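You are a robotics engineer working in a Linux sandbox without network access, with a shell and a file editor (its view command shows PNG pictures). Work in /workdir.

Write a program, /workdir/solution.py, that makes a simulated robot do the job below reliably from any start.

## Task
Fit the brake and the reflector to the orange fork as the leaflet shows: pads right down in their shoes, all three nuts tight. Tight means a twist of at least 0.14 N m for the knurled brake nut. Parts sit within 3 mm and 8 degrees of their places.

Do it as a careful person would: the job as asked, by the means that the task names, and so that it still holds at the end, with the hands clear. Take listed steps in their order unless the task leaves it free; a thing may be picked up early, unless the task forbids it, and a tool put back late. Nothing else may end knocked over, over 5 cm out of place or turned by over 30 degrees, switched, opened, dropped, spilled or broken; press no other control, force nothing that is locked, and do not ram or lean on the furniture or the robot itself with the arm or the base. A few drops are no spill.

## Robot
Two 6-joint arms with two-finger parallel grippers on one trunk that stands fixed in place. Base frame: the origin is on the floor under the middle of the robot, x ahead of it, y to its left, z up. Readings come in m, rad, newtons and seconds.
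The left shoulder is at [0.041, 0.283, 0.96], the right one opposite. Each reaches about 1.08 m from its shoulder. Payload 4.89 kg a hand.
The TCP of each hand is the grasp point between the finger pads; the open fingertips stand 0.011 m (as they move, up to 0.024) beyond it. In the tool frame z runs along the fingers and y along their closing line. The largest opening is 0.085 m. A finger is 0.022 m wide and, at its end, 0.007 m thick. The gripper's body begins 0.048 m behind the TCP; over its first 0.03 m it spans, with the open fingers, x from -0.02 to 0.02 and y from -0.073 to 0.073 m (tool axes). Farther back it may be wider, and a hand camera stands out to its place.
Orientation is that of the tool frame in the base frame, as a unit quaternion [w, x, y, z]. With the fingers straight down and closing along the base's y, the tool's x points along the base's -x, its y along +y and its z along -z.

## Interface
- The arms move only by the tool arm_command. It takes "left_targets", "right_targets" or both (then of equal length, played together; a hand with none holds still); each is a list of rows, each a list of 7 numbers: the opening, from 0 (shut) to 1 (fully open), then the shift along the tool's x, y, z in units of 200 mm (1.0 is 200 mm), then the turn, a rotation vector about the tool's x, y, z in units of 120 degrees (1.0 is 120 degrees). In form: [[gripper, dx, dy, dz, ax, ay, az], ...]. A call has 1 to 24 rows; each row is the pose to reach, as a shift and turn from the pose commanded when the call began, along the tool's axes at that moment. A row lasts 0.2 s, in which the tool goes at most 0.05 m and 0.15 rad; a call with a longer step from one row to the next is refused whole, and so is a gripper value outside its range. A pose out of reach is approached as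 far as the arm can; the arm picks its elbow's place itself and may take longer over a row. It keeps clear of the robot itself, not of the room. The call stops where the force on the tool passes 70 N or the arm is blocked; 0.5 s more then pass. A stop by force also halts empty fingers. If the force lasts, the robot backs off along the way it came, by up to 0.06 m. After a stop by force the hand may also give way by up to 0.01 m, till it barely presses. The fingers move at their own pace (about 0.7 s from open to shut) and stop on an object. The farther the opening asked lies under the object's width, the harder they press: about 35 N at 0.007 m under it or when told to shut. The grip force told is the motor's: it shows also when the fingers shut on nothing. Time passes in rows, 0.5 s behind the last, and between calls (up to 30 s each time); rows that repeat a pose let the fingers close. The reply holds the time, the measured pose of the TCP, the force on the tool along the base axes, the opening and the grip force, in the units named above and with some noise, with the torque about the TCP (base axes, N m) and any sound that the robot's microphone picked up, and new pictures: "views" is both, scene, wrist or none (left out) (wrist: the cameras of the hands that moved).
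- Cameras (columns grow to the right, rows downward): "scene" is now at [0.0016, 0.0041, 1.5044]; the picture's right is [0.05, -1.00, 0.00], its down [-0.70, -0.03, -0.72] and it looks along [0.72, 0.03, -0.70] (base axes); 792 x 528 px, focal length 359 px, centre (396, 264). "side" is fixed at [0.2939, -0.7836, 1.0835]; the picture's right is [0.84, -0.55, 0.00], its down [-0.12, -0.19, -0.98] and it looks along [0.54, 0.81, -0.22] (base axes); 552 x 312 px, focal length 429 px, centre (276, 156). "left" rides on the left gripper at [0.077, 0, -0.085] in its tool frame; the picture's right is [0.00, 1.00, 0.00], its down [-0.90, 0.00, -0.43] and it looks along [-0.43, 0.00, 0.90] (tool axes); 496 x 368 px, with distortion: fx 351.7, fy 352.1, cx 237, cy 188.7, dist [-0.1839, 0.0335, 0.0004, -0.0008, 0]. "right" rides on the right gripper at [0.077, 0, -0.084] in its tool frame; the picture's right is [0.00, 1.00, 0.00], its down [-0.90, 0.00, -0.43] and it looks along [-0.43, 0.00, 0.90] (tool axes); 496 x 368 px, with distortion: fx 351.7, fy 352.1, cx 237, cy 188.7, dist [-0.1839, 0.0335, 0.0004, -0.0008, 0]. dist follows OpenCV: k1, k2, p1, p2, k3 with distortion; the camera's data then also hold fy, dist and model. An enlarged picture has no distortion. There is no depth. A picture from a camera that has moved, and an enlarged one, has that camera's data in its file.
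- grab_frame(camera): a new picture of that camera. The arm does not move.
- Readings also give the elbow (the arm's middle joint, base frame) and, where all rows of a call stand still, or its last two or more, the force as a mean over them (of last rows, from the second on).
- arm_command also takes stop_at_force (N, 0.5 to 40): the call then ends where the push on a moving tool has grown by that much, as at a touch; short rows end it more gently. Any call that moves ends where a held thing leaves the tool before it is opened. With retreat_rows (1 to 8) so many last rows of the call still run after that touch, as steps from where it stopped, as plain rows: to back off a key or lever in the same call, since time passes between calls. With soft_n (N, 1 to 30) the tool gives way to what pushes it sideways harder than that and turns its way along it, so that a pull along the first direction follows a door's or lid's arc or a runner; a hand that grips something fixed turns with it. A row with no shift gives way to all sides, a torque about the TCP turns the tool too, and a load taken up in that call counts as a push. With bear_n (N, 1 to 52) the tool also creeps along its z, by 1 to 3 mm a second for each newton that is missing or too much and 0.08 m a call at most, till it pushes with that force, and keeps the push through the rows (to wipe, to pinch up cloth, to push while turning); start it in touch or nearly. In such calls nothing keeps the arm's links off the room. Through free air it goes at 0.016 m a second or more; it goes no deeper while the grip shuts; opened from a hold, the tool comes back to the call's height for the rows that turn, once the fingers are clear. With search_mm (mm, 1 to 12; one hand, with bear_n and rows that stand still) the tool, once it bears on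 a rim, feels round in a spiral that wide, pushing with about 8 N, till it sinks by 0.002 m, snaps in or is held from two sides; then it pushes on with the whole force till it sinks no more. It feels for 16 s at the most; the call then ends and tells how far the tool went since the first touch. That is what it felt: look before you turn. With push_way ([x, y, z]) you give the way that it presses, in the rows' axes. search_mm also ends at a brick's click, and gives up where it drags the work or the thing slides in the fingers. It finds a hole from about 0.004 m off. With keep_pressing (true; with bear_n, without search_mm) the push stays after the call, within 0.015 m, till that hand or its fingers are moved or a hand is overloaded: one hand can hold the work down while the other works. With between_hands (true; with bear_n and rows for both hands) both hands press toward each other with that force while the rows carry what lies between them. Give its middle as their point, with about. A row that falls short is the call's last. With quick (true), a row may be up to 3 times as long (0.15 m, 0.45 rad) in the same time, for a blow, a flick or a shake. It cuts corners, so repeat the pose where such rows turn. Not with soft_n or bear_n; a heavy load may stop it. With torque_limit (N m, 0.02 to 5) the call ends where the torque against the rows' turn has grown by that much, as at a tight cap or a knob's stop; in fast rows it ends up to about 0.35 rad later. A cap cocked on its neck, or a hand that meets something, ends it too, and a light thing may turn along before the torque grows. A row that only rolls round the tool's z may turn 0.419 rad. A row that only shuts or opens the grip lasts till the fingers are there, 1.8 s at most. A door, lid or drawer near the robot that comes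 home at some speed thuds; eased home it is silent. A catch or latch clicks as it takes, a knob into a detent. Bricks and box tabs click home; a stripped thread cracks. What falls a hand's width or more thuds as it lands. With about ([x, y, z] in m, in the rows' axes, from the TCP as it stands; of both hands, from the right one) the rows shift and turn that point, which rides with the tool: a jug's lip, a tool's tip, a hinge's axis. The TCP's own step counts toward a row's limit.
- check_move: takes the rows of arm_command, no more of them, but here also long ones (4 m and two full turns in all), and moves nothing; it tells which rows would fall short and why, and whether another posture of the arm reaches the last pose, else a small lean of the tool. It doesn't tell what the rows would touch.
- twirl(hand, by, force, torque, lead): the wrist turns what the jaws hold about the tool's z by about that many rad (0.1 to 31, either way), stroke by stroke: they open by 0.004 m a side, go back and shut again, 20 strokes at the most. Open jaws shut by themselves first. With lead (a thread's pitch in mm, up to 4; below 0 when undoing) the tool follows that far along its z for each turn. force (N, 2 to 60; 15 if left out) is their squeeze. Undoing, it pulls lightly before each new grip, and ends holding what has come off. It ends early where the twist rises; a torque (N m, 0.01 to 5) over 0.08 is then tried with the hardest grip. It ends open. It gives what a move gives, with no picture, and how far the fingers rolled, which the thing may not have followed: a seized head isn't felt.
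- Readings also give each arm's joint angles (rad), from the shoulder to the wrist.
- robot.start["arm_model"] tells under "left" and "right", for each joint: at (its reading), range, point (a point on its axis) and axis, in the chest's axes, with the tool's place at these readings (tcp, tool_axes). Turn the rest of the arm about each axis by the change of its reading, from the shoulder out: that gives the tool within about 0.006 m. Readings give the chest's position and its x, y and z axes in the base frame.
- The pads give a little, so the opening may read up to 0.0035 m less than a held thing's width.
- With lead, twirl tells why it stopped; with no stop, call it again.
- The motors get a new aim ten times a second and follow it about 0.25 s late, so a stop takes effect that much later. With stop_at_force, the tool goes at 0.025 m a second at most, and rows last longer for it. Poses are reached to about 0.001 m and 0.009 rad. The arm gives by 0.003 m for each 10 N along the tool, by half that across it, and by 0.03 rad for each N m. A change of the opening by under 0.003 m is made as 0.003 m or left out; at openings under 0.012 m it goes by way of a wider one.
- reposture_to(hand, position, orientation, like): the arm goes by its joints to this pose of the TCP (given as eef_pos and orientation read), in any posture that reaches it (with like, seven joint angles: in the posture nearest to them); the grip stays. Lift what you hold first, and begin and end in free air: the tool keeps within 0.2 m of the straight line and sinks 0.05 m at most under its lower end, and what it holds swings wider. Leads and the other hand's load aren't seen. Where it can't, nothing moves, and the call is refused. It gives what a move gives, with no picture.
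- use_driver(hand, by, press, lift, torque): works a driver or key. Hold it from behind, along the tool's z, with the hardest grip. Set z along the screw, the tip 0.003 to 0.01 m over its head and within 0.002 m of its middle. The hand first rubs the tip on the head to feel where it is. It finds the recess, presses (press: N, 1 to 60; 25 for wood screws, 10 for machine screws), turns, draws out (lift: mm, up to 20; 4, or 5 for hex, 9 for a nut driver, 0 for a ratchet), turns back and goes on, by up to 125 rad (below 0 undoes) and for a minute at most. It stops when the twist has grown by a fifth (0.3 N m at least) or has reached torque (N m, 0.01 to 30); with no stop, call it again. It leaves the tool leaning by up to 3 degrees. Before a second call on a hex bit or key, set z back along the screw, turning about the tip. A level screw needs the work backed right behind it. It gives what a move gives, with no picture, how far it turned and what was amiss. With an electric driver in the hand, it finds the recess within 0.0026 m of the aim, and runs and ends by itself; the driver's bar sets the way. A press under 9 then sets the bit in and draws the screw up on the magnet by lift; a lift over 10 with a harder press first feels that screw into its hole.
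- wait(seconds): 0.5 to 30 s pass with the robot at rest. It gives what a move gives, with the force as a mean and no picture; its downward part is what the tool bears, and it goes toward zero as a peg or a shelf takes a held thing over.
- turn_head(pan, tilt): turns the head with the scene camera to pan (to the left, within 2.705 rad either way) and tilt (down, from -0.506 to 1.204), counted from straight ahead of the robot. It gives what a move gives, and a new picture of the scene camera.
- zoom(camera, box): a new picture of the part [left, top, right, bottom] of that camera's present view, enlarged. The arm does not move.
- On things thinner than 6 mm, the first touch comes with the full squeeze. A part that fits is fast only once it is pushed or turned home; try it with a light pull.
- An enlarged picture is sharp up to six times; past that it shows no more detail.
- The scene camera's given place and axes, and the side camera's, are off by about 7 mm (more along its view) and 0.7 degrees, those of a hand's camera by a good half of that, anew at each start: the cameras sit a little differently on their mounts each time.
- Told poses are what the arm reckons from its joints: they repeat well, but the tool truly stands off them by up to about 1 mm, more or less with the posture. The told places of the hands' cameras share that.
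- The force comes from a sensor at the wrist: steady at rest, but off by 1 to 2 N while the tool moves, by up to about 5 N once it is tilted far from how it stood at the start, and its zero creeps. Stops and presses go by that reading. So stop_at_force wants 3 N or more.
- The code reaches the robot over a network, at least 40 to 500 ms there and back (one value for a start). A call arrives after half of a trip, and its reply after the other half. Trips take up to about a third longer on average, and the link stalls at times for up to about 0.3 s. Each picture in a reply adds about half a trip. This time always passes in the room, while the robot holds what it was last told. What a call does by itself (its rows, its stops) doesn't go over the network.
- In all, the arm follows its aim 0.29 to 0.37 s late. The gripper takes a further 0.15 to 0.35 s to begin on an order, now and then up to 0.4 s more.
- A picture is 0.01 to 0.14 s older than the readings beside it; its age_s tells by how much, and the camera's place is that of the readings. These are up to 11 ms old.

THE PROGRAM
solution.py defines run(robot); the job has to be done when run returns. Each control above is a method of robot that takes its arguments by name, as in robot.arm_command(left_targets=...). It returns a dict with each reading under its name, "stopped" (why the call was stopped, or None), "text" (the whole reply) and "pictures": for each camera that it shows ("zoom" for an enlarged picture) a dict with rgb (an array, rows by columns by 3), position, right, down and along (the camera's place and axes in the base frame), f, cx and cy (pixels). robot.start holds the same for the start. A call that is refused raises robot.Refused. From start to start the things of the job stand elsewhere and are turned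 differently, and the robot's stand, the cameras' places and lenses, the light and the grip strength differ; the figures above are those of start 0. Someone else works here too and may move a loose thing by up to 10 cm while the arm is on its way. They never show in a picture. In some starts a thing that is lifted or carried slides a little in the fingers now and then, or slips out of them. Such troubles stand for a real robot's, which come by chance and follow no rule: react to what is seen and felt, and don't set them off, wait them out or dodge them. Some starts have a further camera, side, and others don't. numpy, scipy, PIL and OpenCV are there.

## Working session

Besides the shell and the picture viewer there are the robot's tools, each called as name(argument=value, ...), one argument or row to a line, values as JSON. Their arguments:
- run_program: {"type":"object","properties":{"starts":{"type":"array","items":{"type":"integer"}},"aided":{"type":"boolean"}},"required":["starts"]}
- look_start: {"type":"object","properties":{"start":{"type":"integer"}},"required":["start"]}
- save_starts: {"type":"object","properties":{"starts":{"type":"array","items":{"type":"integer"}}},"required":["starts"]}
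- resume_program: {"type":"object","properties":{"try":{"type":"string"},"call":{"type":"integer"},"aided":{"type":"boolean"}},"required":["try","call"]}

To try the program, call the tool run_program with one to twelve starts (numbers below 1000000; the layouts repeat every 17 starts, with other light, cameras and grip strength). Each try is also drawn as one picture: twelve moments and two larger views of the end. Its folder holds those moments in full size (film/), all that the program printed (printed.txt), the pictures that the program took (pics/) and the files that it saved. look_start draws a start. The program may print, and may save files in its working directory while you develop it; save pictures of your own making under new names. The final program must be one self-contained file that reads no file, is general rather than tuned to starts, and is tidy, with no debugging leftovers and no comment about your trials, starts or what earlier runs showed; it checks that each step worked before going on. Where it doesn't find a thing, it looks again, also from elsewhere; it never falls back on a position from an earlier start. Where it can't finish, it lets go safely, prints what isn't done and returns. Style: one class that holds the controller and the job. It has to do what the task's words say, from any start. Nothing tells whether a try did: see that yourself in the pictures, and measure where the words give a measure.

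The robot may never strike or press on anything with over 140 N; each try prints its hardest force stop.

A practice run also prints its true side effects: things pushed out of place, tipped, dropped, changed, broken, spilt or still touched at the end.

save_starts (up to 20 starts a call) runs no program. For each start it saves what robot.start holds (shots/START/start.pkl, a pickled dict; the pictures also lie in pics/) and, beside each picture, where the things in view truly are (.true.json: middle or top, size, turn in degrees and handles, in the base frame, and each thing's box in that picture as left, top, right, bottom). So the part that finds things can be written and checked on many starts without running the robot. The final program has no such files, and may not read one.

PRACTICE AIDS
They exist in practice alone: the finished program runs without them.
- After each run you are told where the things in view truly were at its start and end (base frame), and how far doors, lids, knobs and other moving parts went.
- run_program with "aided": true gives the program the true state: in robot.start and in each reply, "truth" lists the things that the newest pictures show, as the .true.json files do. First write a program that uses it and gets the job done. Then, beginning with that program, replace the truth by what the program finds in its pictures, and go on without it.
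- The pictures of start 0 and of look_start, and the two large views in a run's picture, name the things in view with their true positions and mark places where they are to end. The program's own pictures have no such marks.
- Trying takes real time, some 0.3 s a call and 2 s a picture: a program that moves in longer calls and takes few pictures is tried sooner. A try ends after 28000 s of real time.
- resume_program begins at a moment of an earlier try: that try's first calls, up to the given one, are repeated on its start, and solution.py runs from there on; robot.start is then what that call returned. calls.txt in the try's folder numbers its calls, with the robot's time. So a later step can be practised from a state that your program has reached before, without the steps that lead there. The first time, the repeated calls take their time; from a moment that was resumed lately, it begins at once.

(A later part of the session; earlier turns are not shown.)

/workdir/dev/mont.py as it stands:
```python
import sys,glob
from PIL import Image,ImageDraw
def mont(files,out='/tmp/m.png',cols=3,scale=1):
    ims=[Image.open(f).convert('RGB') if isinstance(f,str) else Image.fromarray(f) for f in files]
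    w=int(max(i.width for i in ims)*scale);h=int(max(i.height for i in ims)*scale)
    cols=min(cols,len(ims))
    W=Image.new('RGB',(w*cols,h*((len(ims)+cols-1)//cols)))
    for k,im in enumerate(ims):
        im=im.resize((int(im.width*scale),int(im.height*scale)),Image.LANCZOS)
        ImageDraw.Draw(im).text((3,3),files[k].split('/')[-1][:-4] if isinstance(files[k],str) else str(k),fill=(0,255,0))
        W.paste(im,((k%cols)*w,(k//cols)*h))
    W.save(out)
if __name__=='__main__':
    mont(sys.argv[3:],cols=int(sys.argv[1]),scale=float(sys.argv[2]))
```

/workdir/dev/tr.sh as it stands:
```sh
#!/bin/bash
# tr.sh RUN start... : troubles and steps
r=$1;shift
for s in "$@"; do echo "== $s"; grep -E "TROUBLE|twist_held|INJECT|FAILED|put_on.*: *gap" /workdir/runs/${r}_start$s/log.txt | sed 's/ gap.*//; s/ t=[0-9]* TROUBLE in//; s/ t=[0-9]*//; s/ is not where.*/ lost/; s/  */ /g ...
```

run_program(
  starts=[22,25,79,46,30,48,32,67,21,27,53,179],
  aided=true,
)

```text
start 22: the program ran to its end; ended at 1834 s after 889 calls; force stops 0; side effects: none; picture: runs/028_start22/film.png
truly, at the start (base frame, m): cradle brake arm middle [0.76, 0.319, 0.743], turned 78.0 degrees; clamp brake arm middle [0.861, -0.406, 0.738], turned 100.0 degrees; brake pad middle [0.76, 0.18, 0.769], turned -90.0 degrees; boss washer middle [0.75, 0.08, 0.752], turned -90.0 degrees; booster sleeve middle [0.805, 0.08, 0.757], turned -90.0 degrees; brake pad middle [0.76, 0.135, 0.769], turned -90.0 degrees; boss washer middle [0.75, 0.032, 0.752], turned -90.0 degrees; booster sleeve middle [0.805, 0.032, 0.757], turned -90.0 degrees; brake booster middle [0.935, 0.359, 0.753], turned -90.0 degrees; white reflector middle [0.935, -0.343, 0.754], turned -90.0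 degrees; knurled brake nut middle [0.775, -0.035, 0.756], turned -90.0 degrees; knurled brake nut middle [0.775, -0.085, 0.756], turned -90.0 degrees; knurled brake nut middle [0.775, -0.135, 0.756], turned -90.0 degrees
truly, at the end (base frame, m): cradle brake arm middle [0.897, -0.034, 0.796], turned -91.0 degrees; clamp brake arm middle [0.975, -0.031, 0.797], turned -88.0 degrees; brake pad middle [0.955, -0.017, 0.803], turned 92.0 degrees; boss washer middle [0.978, 0.014, 0.822], turned 9.0 degrees; booster sleeve middle [0.977, 0.014, 0.829], turned -58.0 degrees; brake pad middle [0.917, -0.017, 0.803], turned -92.0 degrees; boss washer middle [0.893, 0.014, 0.822], turned 66.0 degrees; booster sleeve middle [0.893, 0.014, 0.829], turned -115.0 degrees; brake booster middle [0.935, -0.027, 0.838], turned -90.0 degrees; white reflector middle [0.935, -0.147, 0.812], turned -91.0 degrees; knurled brake nut middle [0.977, 0.014, 0.845], turned -68.0 degrees; knurled brake nut middle [0.893, 0.014, 0.845], turned -131.0 degrees; knurled brake nut middle [0.935, -0.12, 0.815], turned -119.0 degrees
RESULT 13 5607 72

start 25: the program ran to its end; ended at 2057 s after 972 calls; force stops 0; side effects: none; picture: runs/028_start25/film.png
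truly, at the start (base frame, m): cradle brake arm middle [0.727, 0.366, 0.743], turned 96.0 degrees; clamp brake arm middle [0.717, -0.136, 0.741], turned -92.0 degrees; brake pad middle [0.76, 0.18, 0.769], turned -90.0 degrees; boss washer middle [0.75, 0.08, 0.752], turned -90.0 degrees; booster sleeve middle [0.805, 0.08, 0.757], turned -90.0 degrees; brake pad middle [0.76, 0.135, 0.769], turned -90.0 degrees; boss washer middle [0.75, 0.032, 0.752], turned -90.0 degrees; booster sleeve middle [0.805, 0.032, 0.757], turned -90.0 degrees; brake booster middle [0.935, 0.359, 0.753], turned -90.0 degrees; white reflector middle [0.935, -0.343, 0.754], turned -90.0 degrees; knurled brake nut middle [0.775, -0.035, 0.756], turned -90.0 degrees; knurled brake nut middle [0.775, -0.085, 0.756], turned -90.0 degrees; knurled brake nut middle [0.775, -0.135, 0.756], turned -90.0 degrees
truly, at the end (base frame, m): cradle brake arm middle [0.897, -0.034, 0.796], turned -91.0 degrees; clamp brake arm middle [0.974, -0.031, 0.797], turned -89.0 degrees; brake pad middle [0.954, -0.016, 0.803], turned 91.0 degrees; boss washer middle [0.977, 0.014, 0.822], turned -8.0 degrees; booster sleeve middle [0.977, 0.014, 0.829], turned -20.0 degrees; brake pad middle [0.916, -0.016, 0.803], turned -91.0 degrees; boss washer middle [0.894, 0.014, 0.822], turned 37.0 degrees; booster sleeve middle [0.893, 0.014, 0.829], turned -115.0 degrees; brake booster middle [0.935, -0.026, 0.838], turned -90.0 degrees; white reflector middle [0.935, -0.146, 0.812], turned -91.0 degrees; knurled brake nut middle [0.978, 0.015, 0.845], turned -91.0 degrees; knurled brake nut middle [0.894, 0.015, 0.845], turned -139.0 degrees; knurled brake nut middle [0.935, -0.119, 0.815], turned -154.0 degrees
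RESULT 13 5834 77

start 79: the program ran to its end; ended at 1079 s after 576 calls; force stops 0; side effects: none; picture: runs/028_start79/film.png
truly, at the start (base frame, m): cradle brake arm middle [0.826, 0.404, 0.743], turned 179.0 degrees; clamp brake arm middle [0.745, -0.298, 0.741], turned -128.0 degrees; brake pad middle [0.81, 0.18, 0.769], turned -90.0 degrees; boss washer middle [0.8, 0.08, 0.752], turned -90.0 degrees; booster sleeve middle [0.855, 0.08, 0.757], turned -90.0 degrees; brake pad middle [0.81, 0.135, 0.769], turned -90.0 degrees; booster sleeve middle [0.855, 0.032, 0.757], turned -90.0 degrees; brake booster middle [0.985, 0.359, 0.753], turned -90.0 degrees; white reflector middle [0.985, -0.343, 0.754], turned -90.0 degrees; knurled brake nut middle [0.825, -0.035, 0.756], turned -90.0 degrees; knurled brake nut middle [0.825, -0.085, 0.756], turned -90.0 degrees; knurled brake nut middle [0.825, -0.135, 0.756], turned -90.0 degrees
truly, at the end (base frame, m): cradle brake arm middle [0.947, -0.033, 0.794], turned -90.0 degrees; clamp brake arm middle [1.026, -0.03, 0.796], turned -86.0 degrees; brake pad middle [0.993, -0.013, 0.776], turned 123.0 degrees; booster sleeve middle [0.855, 0.08, 0.757], turned -90.0 degrees; brake pad middle [0.81, 0.135, 0.769], turned -90.0 degrees; booster sleeve middle [0.855, 0.032, 0.757], turned -90.0 degrees; brake booster middle [0.985, 0.359, 0.753], turned -90.0 degrees; white reflector middle [0.985, -0.343, 0.754], turned -90.0 degrees; knurled brake nut middle [0.825, -0.035, 0.756], turned -90.0 degrees; knurled brake nut middle [0.825, -0.085, 0.756], turned -90.0 degrees; knurled brake nut middle [0.825, -0.135, 0.756], turned -90.0 degrees
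Stopped: the pad can't be gripped where it lies. Not fitted: pad, pad, washer, washer, sleeve, sleeve, booster, nut, nut, nut, reflector
RESULT 2 1475 223

start 46: the program ran to its end; ended at 2004 s after 847 calls; force stops 0; side effects: none; picture: runs/028_start46/film.png
truly, at the start (base frame, m): cradle brake arm middle [0.785, 0.35, 0.764], turned 91.0 degrees; clamp brake arm middle [0.803, -0.301, 0.772], turned -128.0 degrees; brake pad middle [0.76, 0.18, 0.769], turned -90.0 degrees; boss washer middle [0.75, 0.08, 0.752], turned -90.0 degrees; booster sleeve middle [0.805, 0.08, 0.757], turned -90.0 degrees; brake pad middle [0.76, 0.135, 0.769], turned -90.0 degrees; boss washer middle [0.75, 0.032, 0.752], turned -90.0 degrees; booster sleeve middle [0.805, 0.032, 0.757], turned -90.0 degrees; brake booster middle [0.935, 0.359, 0.753], turned -90.0 degrees; white reflector middle [0.935, -0.343, 0.754], turned -90.0 degrees; knurled brake nut middle [0.775, -0.035, 0.756], turned -90.0 degrees; knurled brake nut middle [0.775, -0.085, 0.756], turned -90.0 degrees; knurled brake nut middle [0.775, -0.135, 0.756], turned -90.0 degrees
truly, at the end (base frame, m): cradle brake arm middle [0.897, -0.034, 0.796], turned -90.0 degrees; clamp brake arm middle [0.974, -0.031, 0.797], turned -89.0 degrees; brake pad middle [0.954, -0.016, 0.803], turned 91.0 degrees; boss washer middle [0.977, 0.014, 0.822], turned -7.0 degrees; booster sleeve middle [0.977, 0.014, 0.829], turned -59.0 degrees; brake pad middle [0.917, -0.016, 0.803], turned -90.0 degrees; boss washer middle [0.893, 0.014, 0.822], turned 67.0 degrees; booster sleeve middle [0.893, 0.014, 0.829], turned -144.0 degrees; brake booster middle [0.935, -0.026, 0.837],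 turned -90.0 degrees; white reflector middle [0.935, -0.147, 0.812], turned -90.0 degrees; knurled brake nut middle [0.977, 0.015, 0.845], turned -53.0 degrees; knurled brake nut middle [0.893, 0.015, 0.845], turned -139.0 degrees; knurled brake nut middle [0.935, -0.119, 0.815], turned -108.0 degrees
RESULT 13 5722 72

start 30: the program ran to its end; ended at 1962 s after 917 calls; force stops 0; side effects: none; picture: runs/028_start30/film.png
truly, at the start (base frame, m): cradle brake arm middle [0.725, 0.383, 0.743], turned 39.0 degrees; clamp brake arm middle [0.677, -0.261, 0.745], turned 145.0 degrees; brake pad middle [0.71, 0.23, 0.769], turned -90.0 degrees; boss washer middle [0.7, 0.13, 0.752], turned -90.0 degrees; booster sleeve middle [0.755, 0.13, 0.757], turned -90.0 degrees; brake pad middle [0.71, 0.185, 0.769], turned -90.0 degrees; boss washer middle [0.7, 0.082, 0.752], turned -90.0 degrees; booster sleeve middle [0.755, 0.082, 0.757], turned -90.0 degrees; brake booster middle [0.885, 0.409, 0.753], turned -90.0 degrees; white reflector middle [0.885, -0.293, 0.754], turned -90.0 degrees; knurled brake nut middle [0.725, 0.015, 0.756], turned -90.0 degrees; knurled brake nut middle [0.725, -0.035, 0.756], turned -90.0 degrees; knurled brake nut middle [0.725, -0.085, 0.756], turned -90.0 degrees; fork jig middle [0.885, 0.062, 0.793], turned -90.0 degrees; brake board middle [0.81, 0.065, 0.759], turned -90.0 degrees
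truly, at the end (base frame, m): cradle brake arm middle [0.846, 0.016, 0.796], turned -91.0 degrees; clamp brake arm middle [0.923, 0.019, 0.797], turned -90.0 degrees; brake pad middle [0.903, 0.034, 0.803], turned 90.0 degrees; boss washer middle [0.927, 0.064, 0.822], turned 108.0 degrees; booster sleeve middle [0.927, 0.064, 0.829], turned -85.0 degrees; brake pad middle [0.867, 0.034, 0.803], turned -91.0 degrees; boss washer middle [0.843, 0.065, 0.822], turned 72.0 degrees; booster sleeve middle [0.843, 0.065, 0.829], turned -100.0 degrees; brake booster middle [0.884, 0.024, 0.837], turned -90.0 degrees; white reflector middle [0.884, -0.097, 0.812], turned -92.0 degrees; knurled brake nut middle [0.927, 0.064, 0.845], turned -44.0 degrees; knurled brake nut middle [0.843, 0.065, 0.845], turned -93.0 degrees; knurled brake nut middle [0.885, -0.07, 0.815], turned -26.0 degrees
RESULT 13 5500 84

start 48: the program ran to its end; ended at 2442 s after 1355 calls; force stops 0; side effects: none; picture: runs/028_start48/film.png
truly, at the start (base frame, m): cradle brake arm middle [0.74, 0.346, 0.769], turned 45.0 degrees; clamp brake arm middle [0.716, -0.28, 0.757], turned 12.0 degrees; brake pad middle [0.71, 0.23, 0.769], turned -90.0 degrees; boss washer middle [0.7, 0.13, 0.752], turned -90.0 degrees; booster sleeve middle [0.755, 0.13, 0.757], turned -90.0 degrees; brake pad middle [0.71, 0.185, 0.769], turned -90.0 degrees; boss washer middle [0.7, 0.082, 0.752], turned -90.0 degrees; booster sleeve middle [0.755, 0.082, 0.757], turned -90.0 degrees; brake booster middle [0.885, 0.409, 0.753], turned -90.0 degrees; white reflector middle [0.885, -0.293, 0.754], turned -90.0 degrees; knurled brake nut middle [0.725, 0.015, 0.756], turned -90.0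 degrees; knurled brake nut middle [0.725, -0.035, 0.756], turned -90.0 degrees; knurled brake nut middle [0.725, -0.085, 0.756], turned -90.0 degrees
truly, at the end (base frame, m): cradle brake arm middle [0.847, 0.017, 0.796], turned -90.0 degrees; clamp brake arm middle [0.924, 0.019, 0.797], turned -89.0 degrees; brake pad middle [0.905, 0.034, 0.803], turned -90.0 degrees; boss washer middle [0.927, 0.065, 0.822], turned 45.0 degrees; booster sleeve middle [0.927, 0.065, 0.829], turned -165.0 degrees; brake pad middle [0.867, 0.035, 0.803], turned -91.0 degrees; boss washer middle [0.843, 0.065, 0.822], turned 60.0 degrees; booster sleeve middle [0.842, 0.065, 0.829], turned -179.0 degrees; brake booster middle [0.885, 0.024, 0.838], turned -90.0 degrees; white reflector middle [0.885, -0.097, 0.812], turned -90.0 degrees; knurled brake nut middle [0.927, 0.065, 0.845], turned 166.0 degrees; knurled brake nut middle [0.843, 0.065, 0.845], turned -105.0 degrees; knurled brake nut middle [0.885, -0.069, 0.815], turned -90.0 degrees
RESULT 13 6441 125

start 32: the program ran to its end; ended at 1758 s after 849 calls; force stops 0; side effects: none; picture: runs/028_start32/film.png
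truly, at the start (base frame, m): cradle brake arm middle [0.734, 0.479, 0.743], turned 132.0 degrees; clamp brake arm middle [0.713, -0.181, 0.74], turned 81.0 degrees; brake pad middle [0.76, 0.28, 0.769], turned -90.0 degrees; boss washer middle [0.75, 0.18, 0.752], turned -90.0 degrees; booster sleeve middle [0.805, 0.18, 0.757], turned -90.0 degrees; brake pad middle [0.76, 0.235, 0.769], turned -90.0 degrees; boss washer middle [0.75, 0.132, 0.752], turned -90.0 degrees; booster sleeve middle [0.805, 0.132, 0.757], turned -90.0 degrees; brake booster middle [0.935, 0.459, 0.753], turned -90.0 degrees; white reflector middle [0.935, -0.243, 0.754], turned -90.0 degrees; knurled brake nut middle [0.775, 0.065, 0.756], turned -90.0 degrees; knurled brake nut middle [0.775, 0.015, 0.756], turned -90.0 degrees; knurled brake nut middle [0.775, -0.035, 0.756], turned -90.0 degrees; brake board middle [0.86, 0.115, 0.759], turned -90.0 degrees
truly, at the end (base frame, m): cradle brake arm middle [0.898, 0.066, 0.796], turned -91.0 degrees; clamp brake arm middle [0.976, 0.069, 0.797], turned -89.0 degrees; brake pad middle [0.955, 0.084, 0.803], turned 91.0 degrees; boss washer middle [0.979, 0.114, 0.822], turned 135.0 degrees; booster sleeve middle [0.979, 0.114, 0.829], turned 34.0 degrees; brake pad middle [0.918, 0.083, 0.803], turned -92.0 degrees; boss washer middle [0.895, 0.114, 0.822], turned 92.0 degrees; booster sleeve middle [0.895, 0.114, 0.829], turned -115.0 degrees; brake booster middle [0.937, 0.074, 0.838], turned -90.0 degrees; white reflector middle [0.938, -0.048, 0.812], turned -91.0 degrees; knurled brake nut middle [0.979, 0.114, 0.845], turned -51.0 degrees; knurled brake nut middle [0.895, 0.114, 0.845], turned -81.0 degrees; knurled brake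 nut middle [0.938, -0.02, 0.815], turned -109.0 degrees
RESULT 13 5259 75

start 67: the program ran to its end; ended at 2863 s after 1400 calls; force stops 0; side effects: none; picture: runs/028_start67/film.png
truly, at the start (base frame, m): cradle brake arm middle [0.755, 0.436, 0.743], turned 68.0 degrees; clamp brake arm middle [0.791, -0.239, 0.742], turned 124.0 degrees; brake pad middle [0.76, 0.33, 0.769], turned -90.0 degrees; boss washer middle [0.75, 0.23, 0.752], turned -90.0 degrees; booster sleeve middle [0.805, 0.23, 0.757], turned -90.0 degrees; brake pad middle [0.76, 0.285, 0.769], turned -90.0 degrees; boss washer middle [0.75, 0.182, 0.752], turned -90.0 degrees; booster sleeve middle [0.805, 0.182, 0.757], turned -90.0 degrees; brake booster middle [0.935, 0.509, 0.753], turned -90.0 degrees; white reflector middle [0.935, -0.193, 0.754], turned -90.0 degrees; knurled brake nut middle [0.775, 0.115, 0.756], turned -90.0 degrees; knurled brake nut middle [0.775, 0.065, 0.756], turned -90.0 degrees; knurled brake nut middle [0.775, 0.015, 0.756], turned -90.0 degrees
truly, at the end (base frame, m): cradle brake arm middle [0.896, 0.116, 0.796], turned -92.0 degrees; clamp brake arm middle [0.974, 0.119, 0.797], turned -89.0 degrees; brake pad middle [0.954, 0.134, 0.803], turned -89.0 degrees; boss washer middle [0.977, 0.164, 0.822], turned -43.0 degrees; booster sleeve middle [0.977, 0.164, 0.829], turned 141.0 degrees; brake pad middle [0.916, 0.133, 0.803], turned -91.0 degrees; boss washer middle [0.893, 0.164, 0.822], turned -29.0 degrees; booster sleeve middle [0.893, 0.164, 0.829], turned -166.0 degrees; brake booster middle [0.935, 0.123, 0.838], turned -90.0 degrees; white reflector middle [0.973, -0.19, 0.75], turned -85.0 degrees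; knurled brake nut middle [0.977, 0.164, 0.845], turned 55.0 degrees; knurled brake nut middle [0.893, 0.164, 0.845], turned -163.0 degrees; knurled brake nut middle [0.775, 0.014, 0.756], turned -90.0 degrees
Stopped: the reflector can't be gripped where it lies. Not fitted: nut, reflector
RESULT 11 5853 354

start 21: the program ran to its end; ended at 2148 s after 988 calls; force stops 0; side effects: none; picture: runs/028_start21/film.png
truly, at the start (base frame, m): cradle brake arm middle [0.727, 0.475, 0.741], turned -132.0 degrees; clamp brake arm middle [0.805, -0.233, 0.745], turned 22.0 degrees; brake pad middle [0.76, 0.28, 0.769], turned -90.0 degrees; boss washer middle [0.75, 0.18, 0.752], turned -90.0 degrees; booster sleeve middle [0.805, 0.18, 0.757], turned -90.0 degrees; brake pad middle [0.76, 0.235, 0.769], turned -90.0 degrees; boss washer middle [0.75, 0.132, 0.752], turned -90.0 degrees; booster sleeve middle [0.805, 0.132, 0.757], turned -90.0 degrees; brake booster middle [0.935, 0.459, 0.753], turned -90.0 degrees; white reflector middle [0.935, -0.243, 0.754], turned -90.0 degrees; knurled brake nut middle [0.775, 0.065, 0.756], turned -90.0 degrees; knurled brake nut middle [0.775, 0.015, 0.756], turned -90.0 degrees; knurled brake nut middle [0.775, -0.035, 0.756], turned -90.0 degrees
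truly, at the end (base frame, m): cradle brake arm middle [0.901, 0.066, 0.796], turned -90.0 degrees; clamp brake arm middle [0.978, 0.07, 0.797], turned -88.0 degrees; brake pad middle [0.958, 0.084, 0.803], turned 92.0 degrees; boss washer middle [0.98, 0.115, 0.822], turned -7.0 degrees; booster sleeve middle [0.98, 0.115, 0.829], turned 175.0 degrees; brake pad middle [0.921, 0.084, 0.803], turned -92.0 degrees; boss washer middle [0.897, 0.114, 0.822], turned 29.0 degrees; booster sleeve middle [0.896, 0.114, 0.829], turned -129.0 degrees; brake booster middle [0.938, 0.074, 0.838], turned -89.0 degrees; white reflector middle [0.94, -0.047, 0.812], turned -89.0 degrees; knurled brake nut middle [0.98, 0.115, 0.845], turned 133.0 degrees; knurled brake nut middle [0.896, 0.114, 0.845], turned -146.0 degrees; knurled brake nut middle [0.94, -0.02, 0.815], turned 67.0 degrees
RESULT 13 5707 122

start 27: the program ran to its end; ended at 2579 s after 1109 calls; force stops 0; side effects: none; picture: runs/028_start27/film.png
truly, at the start (base frame, m): cradle brake arm middle [0.787, 0.385, 0.743], turned 90.0 degrees; clamp brake arm middle [0.699, -0.204, 0.745], turned -104.0 degrees; brake pad middle [0.71, 0.28, 0.769], turned -90.0 degrees; boss washer middle [0.7, 0.18, 0.752], turned -90.0 degrees; booster sleeve middle [0.755, 0.18, 0.757], turned -90.0 degrees; brake pad middle [0.71, 0.235, 0.769], turned -90.0 degrees; boss washer middle [0.7, 0.132, 0.752], turned -90.0 degrees; booster sleeve middle [0.755, 0.132, 0.757], turned -90.0 degrees; brake booster middle [0.885, 0.459, 0.753], turned -90.0 degrees; white reflector middle [0.885, -0.243, 0.754], turned -90.0 degrees; knurled brake nut middle [0.725, 0.065, 0.756], turned -90.0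 degrees; knurled brake nut middle [0.725, 0.015, 0.756], turned -90.0 degrees; knurled brake nut middle [0.725, -0.035, 0.756], turned -90.0 degrees; brake board middle [0.81, 0.115, 0.759], turned -90.0 degrees; fork jig middle [0.885, 0.112, 0.793], turned -90.0 degrees
truly, at the end (base frame, m): cradle brake arm middle [0.847, 0.067, 0.796], turned -90.0 degrees; clamp brake arm middle [0.924, 0.07, 0.797], turned -89.0 degrees; brake pad middle [0.904, 0.084, 0.803], turned 91.0 degrees; boss washer middle [0.927, 0.115, 0.822], turned 77.0 degrees; booster sleeve middle [0.927, 0.115, 0.829], turned -54.0 degrees; brake pad middle [0.867, 0.085, 0.803], turned -90.0 degrees; boss washer middle [0.844, 0.115, 0.822], turned 74.0 degrees; booster sleeve middle [0.843, 0.115, 0.829], turned -122.0 degrees; brake booster middle [0.885, 0.074, 0.838], turned -90.0 degrees; white reflector middle [0.885, -0.046, 0.812], turned -91.0 degrees; knurled brake nut middle [0.928, 0.115, 0.845], turned -147.0 degrees; knurled brake nut middle [0.844, 0.115, 0.845], turned -98.0 degrees; knurled brake nut middle [0.886, -0.019, 0.815], turned -57.0 degrees
RESULT 13 6663 90

start 53: the program ran to its end; ended at 2001 s after 946 calls; force stops 0; side effects: none; picture: runs/028_start53/film.png
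truly, at the start (base frame, m): cradle brake arm middle [0.792, 0.508, 0.743], turned 44.0 degrees; clamp brake arm middle [0.712, -0.169, 0.742], turned 48.0 degrees; brake pad middle [0.76, 0.28, 0.769], turned -90.0 degrees; boss washer middle [0.75, 0.18, 0.752], turned -90.0 degrees; booster sleeve middle [0.805, 0.18, 0.757], turned -90.0 degrees; brake pad middle [0.76, 0.235, 0.769], turned -90.0 degrees; boss washer middle [0.75, 0.132, 0.752], turned -90.0 degrees; booster sleeve middle [0.805, 0.132, 0.757], turned -90.0 degrees; brake booster middle [0.935, 0.459, 0.753], turned -90.0 degrees; white reflector middle [0.935, -0.243, 0.754], turned -90.0 degrees; knurled brake nut middle [0.775, 0.065, 0.756], turned -90.0 degrees; knurled brake nut middle [0.775, 0.015, 0.756], turned -90.0 degrees; knurled brake nut middle [0.775, -0.035, 0.756], turned -90.0 degrees
truly, at the end (base frame, m): cradle brake arm middle [0.901, 0.065, 0.796], turned -89.0 degrees; clamp brake arm middle [0.978, 0.069, 0.797], turned -89.0 degrees; brake pad middle [0.957, 0.084, 0.803], turned 91.0 degrees; boss washer middle [0.98, 0.114, 0.822], turned -164.0 degrees; booster sleeve middle [0.98, 0.114, 0.829], turned 35.0 degrees; brake pad middle [0.92, 0.084, 0.803], turned -90.0 degrees; booster sleeve middle [0.896, 0.113, 0.829], turned -23.0 degrees; brake booster middle [0.939, 0.073, 0.838], turned -89.0 degrees; white reflector middle [0.941, -0.047, 0.812], turned -89.0 degrees; knurled brake nut middle [0.981, 0.115, 0.845], turned 41.0 degrees; knurled brake nut middle [0.897, 0.114, 0.845], turned -31.0 degrees; knurled brake nut middle [0.94, -0.02, 0.815], turned -19.0 degrees
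RESULT 13 5553 89

start 179: the program ran to its end; ended at 3573 s after 1676 calls; force stops 0; side effects: none; picture: runs/028_start179/film.png
truly, at the start (base frame, m): cradle brake arm middle [0.722, 0.312, 0.743], turned -12.0 degrees; clamp brake arm middle [0.72, -0.15, 0.741], turned -66.0 degrees; brake pad middle [0.76, 0.18, 0.769], turned -90.0 degrees; boss washer middle [0.75, 0.08, 0.752], turned -90.0 degrees; booster sleeve middle [0.805, 0.08, 0.757], turned -90.0 degrees; brake pad middle [0.76, 0.135, 0.769], turned -90.0 degrees; boss washer middle [0.75, 0.032, 0.752], turned -90.0 degrees; booster sleeve middle [0.805, 0.032, 0.757], turned -90.0 degrees; brake booster middle [0.935, 0.359, 0.753], turned -90.0 degrees; white reflector middle [0.935, -0.343, 0.754], turned -90.0 degrees; knurled brake nut middle [0.775, -0.035, 0.756], turned -90.0 degrees; knurled brake nut middle [0.775, -0.085, 0.756], turned -90.0 degrees; knurled brake nut middle [0.775, -0.135, 0.756], turned -90.0 degrees
truly, at the end (base frame, m): cradle brake arm middle [0.897, -0.033, 0.794], turned -90.0 degrees; clamp brake arm middle [0.974, -0.03, 0.796], turned -88.0 degrees; brake pad middle [0.953, -0.016, 0.802], turned 92.0 degrees; boss washer middle [0.977, 0.014, 0.823], turned -160.0 degrees; brake pad middle [0.917, -0.015, 0.802], turned -90.0 degrees; booster sleeve middle [0.805, 0.032, 0.757], turned -90.0 degrees; brake booster middle [0.935, 0.359, 0.753], turned -90.0 degrees; white reflector middle [0.935, -0.343, 0.754], turned -90.0 degrees; knurled brake nut middle [0.775, -0.035, 0.756], turned -90.0 degrees; knurled brake nut middle [0.775, -0.085, 0.756], turned -90.0 degrees; knurled brake nut middle [0.775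, -0.135, 0.756], turned -90.0 degrees
Stopped: the washer can't be gripped where it lies. Not fitted: washer, sleeve, sleeve, booster, nut, nut, nut, reflector
RESULT 5 4064 402
```

```bash
cd /workdir; W=1500 dev/tr.sh 028 22 25 79 46 30 48 32 67 21 27 53 179
```

```text
== 22
83 put_on clamp arm:  | 143 put_on cradle arm:  | 188 put_on pad:  | 188 put_on clamp arm:  | 235 put_on pad:  | 235 put_on cradle arm:  | 268 put_on washer:  | 332 put_on sleeve:  | 396 put_on booster:  | 533 0.173 | 539 put_on nut:  | 681 0.168 | 687 put_on nut:  | 717 put_on reflector:  | 873 0.173 | 879 put_on nut:  | 
== 25
81 put_on clamp arm:  | 142 put_on cradle arm:  | 181 put_on pad:  | 209 put_on clamp arm:  | 252 put_on pad:  | 278 put_on cradle arm:  | 308 put_on washer:  | 372 put_on sleeve:  | 428 put_on booster:  | 563 0.185 | 569 put_on nut:  | 710 0.146 | 748 0.131 | 786 0.153 | 792 put_on nut:  | 820 put_on reflector:  | 956 0.173 | 962 put_on nut:  | 
== 79
81 put_on clamp arm:  | 145 put_on cradle arm:  | 211 check_seat pad lost | 566 put_on pad nogrip | 
== 46
83 put_on clamp arm:  | 122 put_on cradle arm:  | 166 put_on pad:  | 189 put_on clamp arm:  | 230 put_on pad:  | 230 put_on cradle arm:  | 263 put_on washer:  | 324 put_on sleeve:  | 384 put_on booster:  | 511 0.236 | 517 put_on nut:  | 651 0.236 | 657 put_on nut:  | 691 put_on reflector:  | 831 0.283 | 837 put_on nut:  | 
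== 30
85 put_on clamp arm:  | 98 take fingers met something beside the cradle arm | 172 put_on cradle arm:  | 214 put_on pad:  | 214 put_on clamp arm:  | 257 put_on pad:  | 277 put_on cradle arm:  | 312 put_on washer:  | 366 put_on sleeve:  | 427 put_on booster:  | 572 0.321 | 578 put_on nut:  | 709 0.320 | 715 put_on nut:  | 754 put_on reflector:  | 901 0.334 | 907 put_on nut:  | 
== 48
84 put_on clamp arm:  | 121 put_on cradle arm:  | 134 line_up pad lost | 440 check_seat pad lost | 669 put_on pad:  | 669 put_on clamp arm:  | 706 put_on pad:  | 756 put_on cradle arm:  | 785 put_on washer:  | 846 put_on sleeve:  | 904 put_on booster:  | 1034 0.180 | 1040 put_on nut:  | 1178 0.183 | 1184 put_on nut:  | 1214 put_on reflector:  | 1339 0.207 | 1345 put_on nut:  | 
== 32
80 put_on clamp arm:  | 148 put_on cradle arm:  | 188 put_on pad:  | 210 put_on clamp arm:  | 247 put_on pad:  | 247 put_on cradle arm:  | 278 put_on washer:  | 338 put_on sleeve:  | 400 put_on booster:  | 543 0.225 | 549 put_on nut:  | 673 0.246 | 679 put_on nut:  | 706 put_on reflector:  | 832 0.287 | 838 put_on nut:  | 
== 67
78 put_on clamp arm:  | 157 put_on cradle arm:  | 251 line_up pad has slid too far in the fingers | 282 check_seat pad lost | 374 put_on pad:  | 396 put_on clamp arm:  | 434 put_on pad:  | 434 put_on cradle arm:  | 468 put_on washer:  | 529 put_on sleeve:  | 598 put_on booster:  | 733 0.207 | 739 put_on nut:  | 872 0.202 | 878 put_on nut:  | 890 slide reflector lost | 948 take reflector lost | 1390 put_on reflector nogrip | 
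== 21
65 line_up clamp arm lost | 128 put_on clamp arm:  | 166 put_on cradle arm:  | 212 put_on pad:  | 212 put_on clamp arm:  | 227 line_up pad lost | 284 put_on pad:  | 284 put_on cradle arm:  | 316 put_on washer:  | 382 put_on sleeve:  | 444 put_on booster:  | 577 0.219 | 583 put_on nut:  | 722 0.179 | 728 put_on nut:  | 742 line_up reflector lost | 834 put_on reflector:  | 971 0.248 | 977 put_on nut:  | 
== 27
81 put_on clamp arm:  | 145 put_on cradle arm:  | 189 put_on pad:  | 189 put_on clamp arm:  | 268 put_on pad:  | 268 put_on cradle arm:  | 301 put_on washer:  | 367 put_on sleeve:  | 431 put_on booster:  | 570 0.157 | 608 0.139 | 646 0.164 | 652 put_on nut:  | 785 0.147 | 823 0.166 | 829 put_on nut:  | 843 line_up reflector lost | 897 put_on reflector:  | 1017 0.113 | 1055 0.153 | 1093 0.174 | 1099 put_on nut:  | 
== 53
81 put_on clamp arm:  | 101 line_up cradle arm lost | 154 put_on cradle arm:  | 195 put_on pad:  | 217 put_on clamp arm:  | 254 put_on pad:  | 254 put_on cradle arm:  | 288 put_on washer:  | 351 put_on sleeve:  | 410 put_on booster:  | 548 0.169 | 554 put_on nut:  | 687 0.158 | 725 0.149 | 763 0.159 | 769 put_on nut:  | 797 put_on reflector:  | 929 0.179 | 935 put_on nut:  | 
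== 179
81 put_on clamp arm:  | 115 put_on cradle arm:  | 146 put_on pad:  | 168 put_on clamp arm:  | 210 put_on pad:  | 257 put_on cradle arm:  | 292 put_on washer:  | 307 line_up washer lost | 340 slide washer lost | 373 take: stopped in row 1 (left hand) held thing left the tool; the commanded pose is now the measured one | 416 slide washer lost | 1666 put_on washer nogrip | 
```

```bash
cd /workdir; cat dev/lg.sh; dev/lg.sh 028 79 140 235
```

```text
#!/bin/bash
# lg.sh RUN start fromcall tocall : log excerpt
awk -v a=$3 -v b=$4 '/^[0-9]+ t=/{c=$1} c>=a && c<=b' /workdir/runs/$1_start$2/log.txt | grep -v "^SAVED" | sed 's/  */ /g; s/ t=[0-9]*//; s/ ([0-9]*s)$//; s/\[ /[/g; s/STOP call \([0-9]*\): stopped in row \([0-9]*\) ([a-z]* hand): the \([a-z]*\).*/STOP \1 r\2 \3/; s/-0\. /0 /g; s/ 0\. / 0 /g' | cut -c1-170
145 check_seat cradle arm: off [-0.1 -0.1 1.1 -0.4 2. -0.1] gap 70.1 F [-0.2 -0.4 -0.6]
145 put_on cradle arm: gap 70.1 F [-0.2 -0.4 -0.6]
145 route pad: cost 0.15 left w7.9 seat pocket g[0 0 53.] [lean 15 az 90 camz 0.3 spare 111][lean 15 az -90 camz 0.3 spare 153]
 fit048 come_to q=0.73 [0.9 -0.7 -0.3 -0.5 -0.7 -0.3] err [1.3 0.5 -0.4] dyaw -0 tilt 1/0
 fit049 come_to q=0.73 [0. 0.5 0 0 0 0.1] err [0.8 0.6 -0.4] dyaw -0 tilt 1/0
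158 take pad: gap 8.0 F [0.1 -0.3 0.9]
159 slide : False gap 7.7 F [0.5 0.5 0.2] h 28.9
 fit050 measure_load q=0.56 [-0.3 0.5 0 0.4 0.5 -0.7] err [0 -0.3 0.2] dyaw 0 tilt 1/1
 fit051 measure_load q=0.59 [-0.2 1. 0.1 0.7 0.6 -2.4] err [0.1 -0.3 0.1] dyaw 2 tilt 2/1
 fit052 measure_base q=0.57 [1.5 0.1 0.5 0 0 0. ] 
167 line_up : gap 7.7 F [-0.2 0.2 0.2]
169 slide : False gap 7.7 F [-0.4 0.2 0.5] h 2.2
169 insert : True gap 7.7 F [-0.4 0.2 0.5] h 2.2
 fit053 measure_base q=0.53 [-0.4 -0.3 0.5 0 0 0 ] 
 fit054 check_seat q=0.64 [-0.4 0 -1.2 -0.1 -0.3 -0.5] err [0.7 0.3 -0.3] dyaw 1 tilt 0/0
175 check_seat pad: off [0 0.2 -1.2 -0.3 0.1 -0.5] gap 70.7 F [-0.5 0.6 -0.3]
175 route pad: cost 2.34 right w12.0 seat clamp arm g[0 -3. 67.] [lean 53 az -1 camz 0.8 spare 81][lean 53 az 3 camz 0.8 spare 49]
 fit055 come_to q=0.66 [0.6 0.3 -0.3 -0.4 0.4 -0.5] err [0.4 0.9 -0.5] dyaw 0 tilt 0/0
 fit056 come_to q=0.63 [-0.5 -0.7 0 0 0 -0.1] err [1.1 0.3 -0.5] dyaw -0 tilt 0/0
189 take pad: gap 11.2 F [0.5 -2.3 2.6]
190 slide : False gap 11.2 F [0.8 -1.5 1.8] h 28.6
 fit057 measure_load q=0.43 [0.1 0.3 0 0.3 -0.2 0.2] err [0.3 0 -0.3] dyaw -0 tilt 3/4
 fit058 measure_load q=0.57 [-1.7 0.9 0 -0.3 12. -0.7] err [1.3 6.2 -0.6] dyaw 0 tilt 13/4
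 fit059 measure_base q=0.80 [-1. -0.5 -1.6 0 0. 0 ] err [1. -1.8 -0.3] dyaw 1 tilt 3/3
197 line_up : gap 11.2 F [0.1 -1.9 2.1]
 STOP 201 r18 force
201 slide : True gap 11.2 F [-0.2 -2. 1.8] h -3.0
204 bear_down : True gap 11.2 F [-1.6 -2.9 2.8]
205 slide : False gap 11.2 F [-1.8 -2.4 1.1] h -5.8
205 insert : True gap 11.2 F [-1.8 -2.4 1.1] h -5.8
 fit060 measure_base q=0.71 [1.9 -1.2 0.4 0 0. 3.5] err [1.1 -0.9 0.1] dyaw 0 tilt 3/3
 fit061 check_seat q=0.25 [-1.1 -1.2 -4.3 -0.2 0.4 -0.4] err [5.4 11.7 20.9] dyaw -29 tilt 3/21
 fit062 check_seat q=0.25 [-1.4 0.9 -2.8 -2.2 -2. -0.2] err [3.6 11.4 26.4] dyaw -29 tilt 3/21
 fit063 check_seat q=0.28 [3.2 -1. 2.7 0 2.6 1.2] err [5.6 15.8 35.8] dyaw -28 tilt 4/21
 fit064 check_seat q=0.26 [1.5 0.2 2.7 -0.6 1.9 0.8] err [4.6 14.1 39.9] dyaw -28 tilt 3/21
 fit065 check_seat q=0.28 [1.7 0.7 -0.2 -2.1 0.5 1.3] err [4.3 14.3 41. ] dyaw -27 tilt 1/21
 fit066 check_seat q=0.24 [1. 0.3 -2.1 -2.2 0.2 1.2] err [5. 13.5 43.1] dyaw -28 tilt 1/21
 fit067 check_seat q=0.23 [-0.6 -0.9 -1.6 -0.1 0.2 1. ] err [6.3 11.8 47.6] dyaw -28 tilt 3/21
 fit068 check_seat q=0.20 [-0.8 -2.3 -3.6 0.7 -0.4 -0.1] err [7.9 11.6 49.5] dyaw -29 tilt 4/21
211 TROUBLE in check_seat: the pad is not where it should be
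 fit069 find_kit q=0.52 [-8.3 2.2 -1.3 0 0 0.2] 
 fit070 find_kit q=0.51 [0 0.1 0.1 0 0 0 ] 
221 find_kit : gap 85.1 F [1.4 -4.6 0.3]
221 recover : gap 85.1 F [1.4 -4.6 0.3]
 fit071 measure_loose q=0.31 [2.8 -2.1 0.4 -7.9 2. 4.9] err [6.2 15. 24.6] dyaw -24 tilt 5/21
 fit072 measure_loose q=0.28 [0.6 2.2 0.4 0 0 0.9] err [4. 15.6 24.9] dyaw -23 tilt 0/21
 fit073 measure_loose q=0.31 [2.8 -2.1 0.4 -7.9 2. 4.9] err [6.2 15. 24.6] dyaw -24 tilt 5/21
 fit074 measure_loose q=0.28 [0.6 2.2 0.4 0 0 0.9] err [4. 15.6 24.9] dyaw -23 tilt 0/21
 fit075 measure_loose q=0.49 [4.5 0.2 2.8 -3. 9.7 1. ] err [-0.6 3. -2.7] dyaw 150 tilt 19/21
 fit076 measure_loose q=0.11 [3.7 -0.1 1.7 0 0 -0.2] err [-0.3 6.9 -1.3] dyaw 151 tilt 0/21
 fit077 measure_loose q=0.45 [3.8 0.8 0.3 1.4 -4.9 6.6] err [2.6 1.5 6.3] dyaw 140 tilt 15/21
 fit078 measure_loose q=0.08 [1.5 -0.3 1. 0 0 -0.3] err [3.1 3.2 7.1] dyaw 141 tilt 0/21
 fit079 measure_loose q=0.39 [0.4 -1. -0.9 1.8 0.7 -2.4] err [-11.9 17.3 -17. ] dyaw 163 tilt 87/21
 fit080 measure_loose q=0.37 [-0.5 0.1 -0.8 0 0 0.6] err [-11.9 16.8 -17.8] dyaw 171 tilt 90/21
 fit081 measure_loose q=0.44 [-2.6 -0.5 -0.3 1.9 -1. -2.1] err [-10.3 17.2 -26.4] dyaw -16 tilt 79/21
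 fit082 measure_loose q=0.36 [0.9 0.1 0.7 0 0. -3. ] err [-10.4 18. -25.4] dyaw -19 tilt 90/21
 fit083 measure_loose q=0.22 [-1. 0.1 -1.4 2.2 -0.4 -4.5] err [-11. 9.4 -27.6] dyaw -53 tilt 58/21
 fit084 measure_loose q=0.13 [2.6 0.7 1.4 0 0 -2.4] err [-12. 12.3 -25.8] dyaw -6 tilt 90/21
 fit085 measure_loose q=0.37 [0.3 0.4 -0.8 2. 0.1 -2.2] err [-5.8 14.3 -13. ] dyaw -16 tilt 78/21
 fit086 measure_loose q=0.33 [1.1 0.4 0.2 0 0 -3. ] err [-6.1 15.3 -12.6] dyaw -19 tilt 90/21
227 spot pad: 4 found gap 85.1 F [1.5 -3.9 1.2]
227 spot pad: 0 found gap 85.1 F [1.5 -3.9 1.2]
227 confirm pad: False gap 85.1 F [1.5 -3.9 1.2]
 fit087 measure_loose q=0.55 [3. 2.5 0.2 -2.6 7.3 1.7] err [0.2 4.3 6.5] dyaw 141 tilt 18/21
 fit088 measure_loose q=0.15 [0.6 -1.8 -0.1 0 0. 0.1] err [2.2 5.2 6.2] dyaw 142 tilt 0/21
 fit089 measure_loose q=0.35 [-0.4 0.4 0 -0.4 -0.7 0.7] err [-6. -5.1 -15.7] dyaw -147 tilt 5/21
 fit090 measure_loose q=0.35 [0.9 -2. -0.2 0 0. 0.3] err [-3.9 -4.2 -16. ] dyaw -147 tilt 0/21
 fit091 measure_loose q=0.39 [-0.2 0.2 -0.1 -0.5 0.9 0.5] err [3.3 5.4 11.3] dyaw 30 tilt 10/21
 fit092 measure_loose q=0.20 [0. 1.8 0 0 0 -0.1] err [1.4 5.3 11.2] dyaw 30 tilt 0/21
 fit093 measure_loose q=0.15 [-2.2 1.4 0.2 -1.3 -3.1 -0.8] err [-2.4 -1.9 -1.1] dyaw -132 tilt 3/21
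 fit094 measure_loose q=0.14 [-1.1 0.4 0.1 0 0 0 ] err [-2.9 -3. -0.9] dyaw -132 tilt 0/21
 fit095 measure_loose q=0.18 [2.6 -0.6 -0.1 1.3 3.2 1. ] err [-4. -5. -1.3] dyaw -164 tilt 3/21
 fit096 measure_loose q=0.12 [0.1 -1.2 -0.1 0 0. -0.2] err [-2.8 -4.8 -1.4] dyaw -164 tilt 0/21
 fit097 measure_loose q=0.23 [-1.6 0.9 0.7 -0.1 -0.3 -0.2] err [-9.6 -18.7 -17.1] dyaw -57 tilt 82/21
 fit098 measure_loose q=0.24 [0.1 0.2 0.1 0 0 -0.7] err [-9.8 -18.6 -17. ] dyaw -58 tilt 90/21
 fit099 measure_loose q=0.14 [-1. -1.1 0.1 1.6 -0.9 4.3] err [-8.9 -16.9 -30.3] dyaw 134 tilt 72/21
 fit100 measure_loose q=0.16 [-0.2 0.4 -0.1 0 0 -1.4] err [-9.3 -16.9 -29.9] dyaw 131 tilt 90/21
229 spot pad: 1 found gap 85.1 F [0.9 -1.9 0 ]
229 confirm pad: True gap 85.1 F [0.9 -1.9 0 ]
229 search pad: gap 85.1 F [0.9 -1.9 0 ]
229 route pad: NONE
 fit101 find_kit q=0.50 [-10.8 2.5 0 0 0 0 ] 
 fit102 find_kit q=0.50 [-0.1 0.2 -0.3 0 0 -0.1] 
```

```bash
cd /workdir; python3 dev/mont.py 3 1 runs/028_start79/f057*.jpg runs/028_start79/f058*.jpg runs/028_start79/f050*.jpg; grep -h -B1 -A0 measure_load runs/028_*/log.txt | grep -c measure_load; for s in 22 25 79 46 30 48 32 67 21 27 53 179; do awk -v s=$s '/ take /{p=$4} /measure_load/{if(prev) print s,p,prevl,"||",$0; prev=1; prevl=$0; next} {prev=0}' runs/028_start$s/log.txt; done | sed 's/measure_load//g; s/  */ /g; s/\[ /[/g; s/dyaw//g' | awk '{split($0,a,"q="); q1=substr(a[2],1,4); q2=substr(a[3],1,4); if (q2>q1+0.06) print}' | cut -c1-230
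```

```text
279
25 clamp fit031 q=0.52 [0.1 -0.1 -0.4 -0.3 0.6 -0.4] err [-0.4 -1.2 -0.5]  0 tilt 1/0 || fit032 q=0.64 [0.6 0.2 0.6 0.1 6.1 -0.6] err [-0.3 0.9 0.2]  1 tilt 6/0
79 pad: fit057 q=0.43 [0.1 0.3 -0. 0.3 -0.2 0.2] err [0.3 0. -0.3]  -0 tilt 3/4 || fit058 q=0.57 [-1.7 0.9 0. -0.3 12. -0.7] err [1.3 6.2 -0.6]  0 tilt 13/4
30 sleeve: fit086 q=0.70 [-0.4 0.9 0. -0.1 0.1 -0.6] err [0.3 -1.2 0.7] tilt 0/2 || fit087 q=0.80 [-0.3 0.9 0. 0.1 -0.3 -5.7] err [0.4 -1.4 0.7] tilt 2/2
48 pad: fit091 q=0.36 [-0. -0. 0. 0. 0. 0.2] err [-0.4 0.1 1.8]  -18 tilt 3/4 || fit092 q=0.43 [0. -0.2 0. 0. 0.6 -6.6] err [-1.3 0.4 1.8]  -11 tilt 5/4
48 pad: fit094 q=0.30 [0. 0. 0. 0. 0.1 -0.2] err [-0.4 -0.2 0.7]  -17 tilt 3/4 || fit095 q=0.37 [0.5 0.5 0. -0.1 0.3 -6.2] err [-0.6 0.4 0.6]  -11 tilt 5/4
48 pad: fit097 q=0.30 [-0.4 -0.1 0. 0. 0.1 -0.3] err [-0.3 0.1 1. ]  -16 tilt 3/3 || fit098 q=0.41 [0.1 0.6 0. -0. -0.2 -7.1] err [-0.4 0.4 0.9]  -9 tilt 5/3
48 pad: fit100 q=0.31 [0.1 -0.1 0. 0. 0.1 -0.2] err [-0.9 0.1 1.8]  -15 tilt 3/3 || fit101 q=0.40 [0.5 0.5 0. -0.1 -0.2 -8.5] err [-1.1 0.2 1.8]  -7 tilt 5/3
48 pad: fit111 q=0.28 [1.2 -0.2 0. 0. -0.2 -0.3] err [-2.5 -0.6 0.9]  -14 tilt 0/1 || fit112 q=0.50 [1.8 0.5 -0. -0. -1.1 -11. ] err [-2.8 -0.6 0.9]  -3 tilt 3/1
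48 pad: fit180 q=0.36 [-0.3 -0. -0. -0. 0.2 0.2] err [-1.7 -1.9 -0. ]  180 tilt 3/175 || fit181 q=0.43 [0.9 1.4 -0. 0.4 -9.4 3.7] err [-6.6 -2.3 1.4]  177 tilt 12/175
48 pad: fit186 q=0.42 [0.1 0.2 -0. 0. -0. 0.5] err [-2.4 -1.7 0.5]  180 tilt 3/176 || fit187 q=0.51 [1.9 1.8 -0. 0.9 -13.2 3.6] err [-9. -1.8 2.8]  177 tilt 16/176
48 pad: fit189 q=0.35 [0.1 0.3 0. -0.1 0.3 -0.4] err [-1. -1.5 0.1]  -180 tilt 3/176 || fit190 q=0.42 [0.1 0.7 0. -0.3 2.9 -0.4] err [0.6 -2.1 -0.1]  -180 tilt 1/176
48 pad: fit194 q=0.41 [1.2 -0. 0. 0. 0.8 -0.6] err [-10.6 -0. -6.6]  180 tilt 68/110 || fit195 q=0.53 [4.5 -0.1 -0. -0.3 -0.4 -0.5] err [-8.8 0.5 -8.4]  -179 tilt 69/110
67 pad: fit052 q=0.40 [0.9 0.3 0. -0. 0.3 0.1] err [-1.2 -0.8 -0.6]  0 tilt 2/1 || fit053 q=0.52 [1.5 1.1 0. 0.1 -4.3 1.5] err [-3.5 -1.2 -0.2]  -1 tilt 7/1
67 pad: fit055 q=0.34 [-0.2 0.1 0. 0.1 -0.2 0.4] err [-1.5 -0.3 0. ]  -0 tilt 3/1 || fit056 q=0.59 [1. 0.6 -0. -0.1 -8.8 1.9] err [-5.8 -0.5 1. ]  -2 tilt 11/1
67 pad: fit069 q=0.48 [-0.3 -0. -0. -0.1 -0.1 -0.2] err [4.4 1. -13.1]  -3 tilt 1/10 || fit070 q=0.64 [2.9 0.2 -0. 0.6 8.4 -1.4] err [-3.8 0.9 -11.2]  -1 tilt 8/10
27 clamp fit031 q=0.59 [0.5 -0.6 0.2 0.2 -2.4 -0.1] err [-0.6 -0.2 -0.9]  -0 tilt 2/5 || fit032 q=0.67 [0.4 -0.7 -0.7 0. -5.6 -0. ] err [-0.6 -1.4 -0.9]  -0 tilt 6/5
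```

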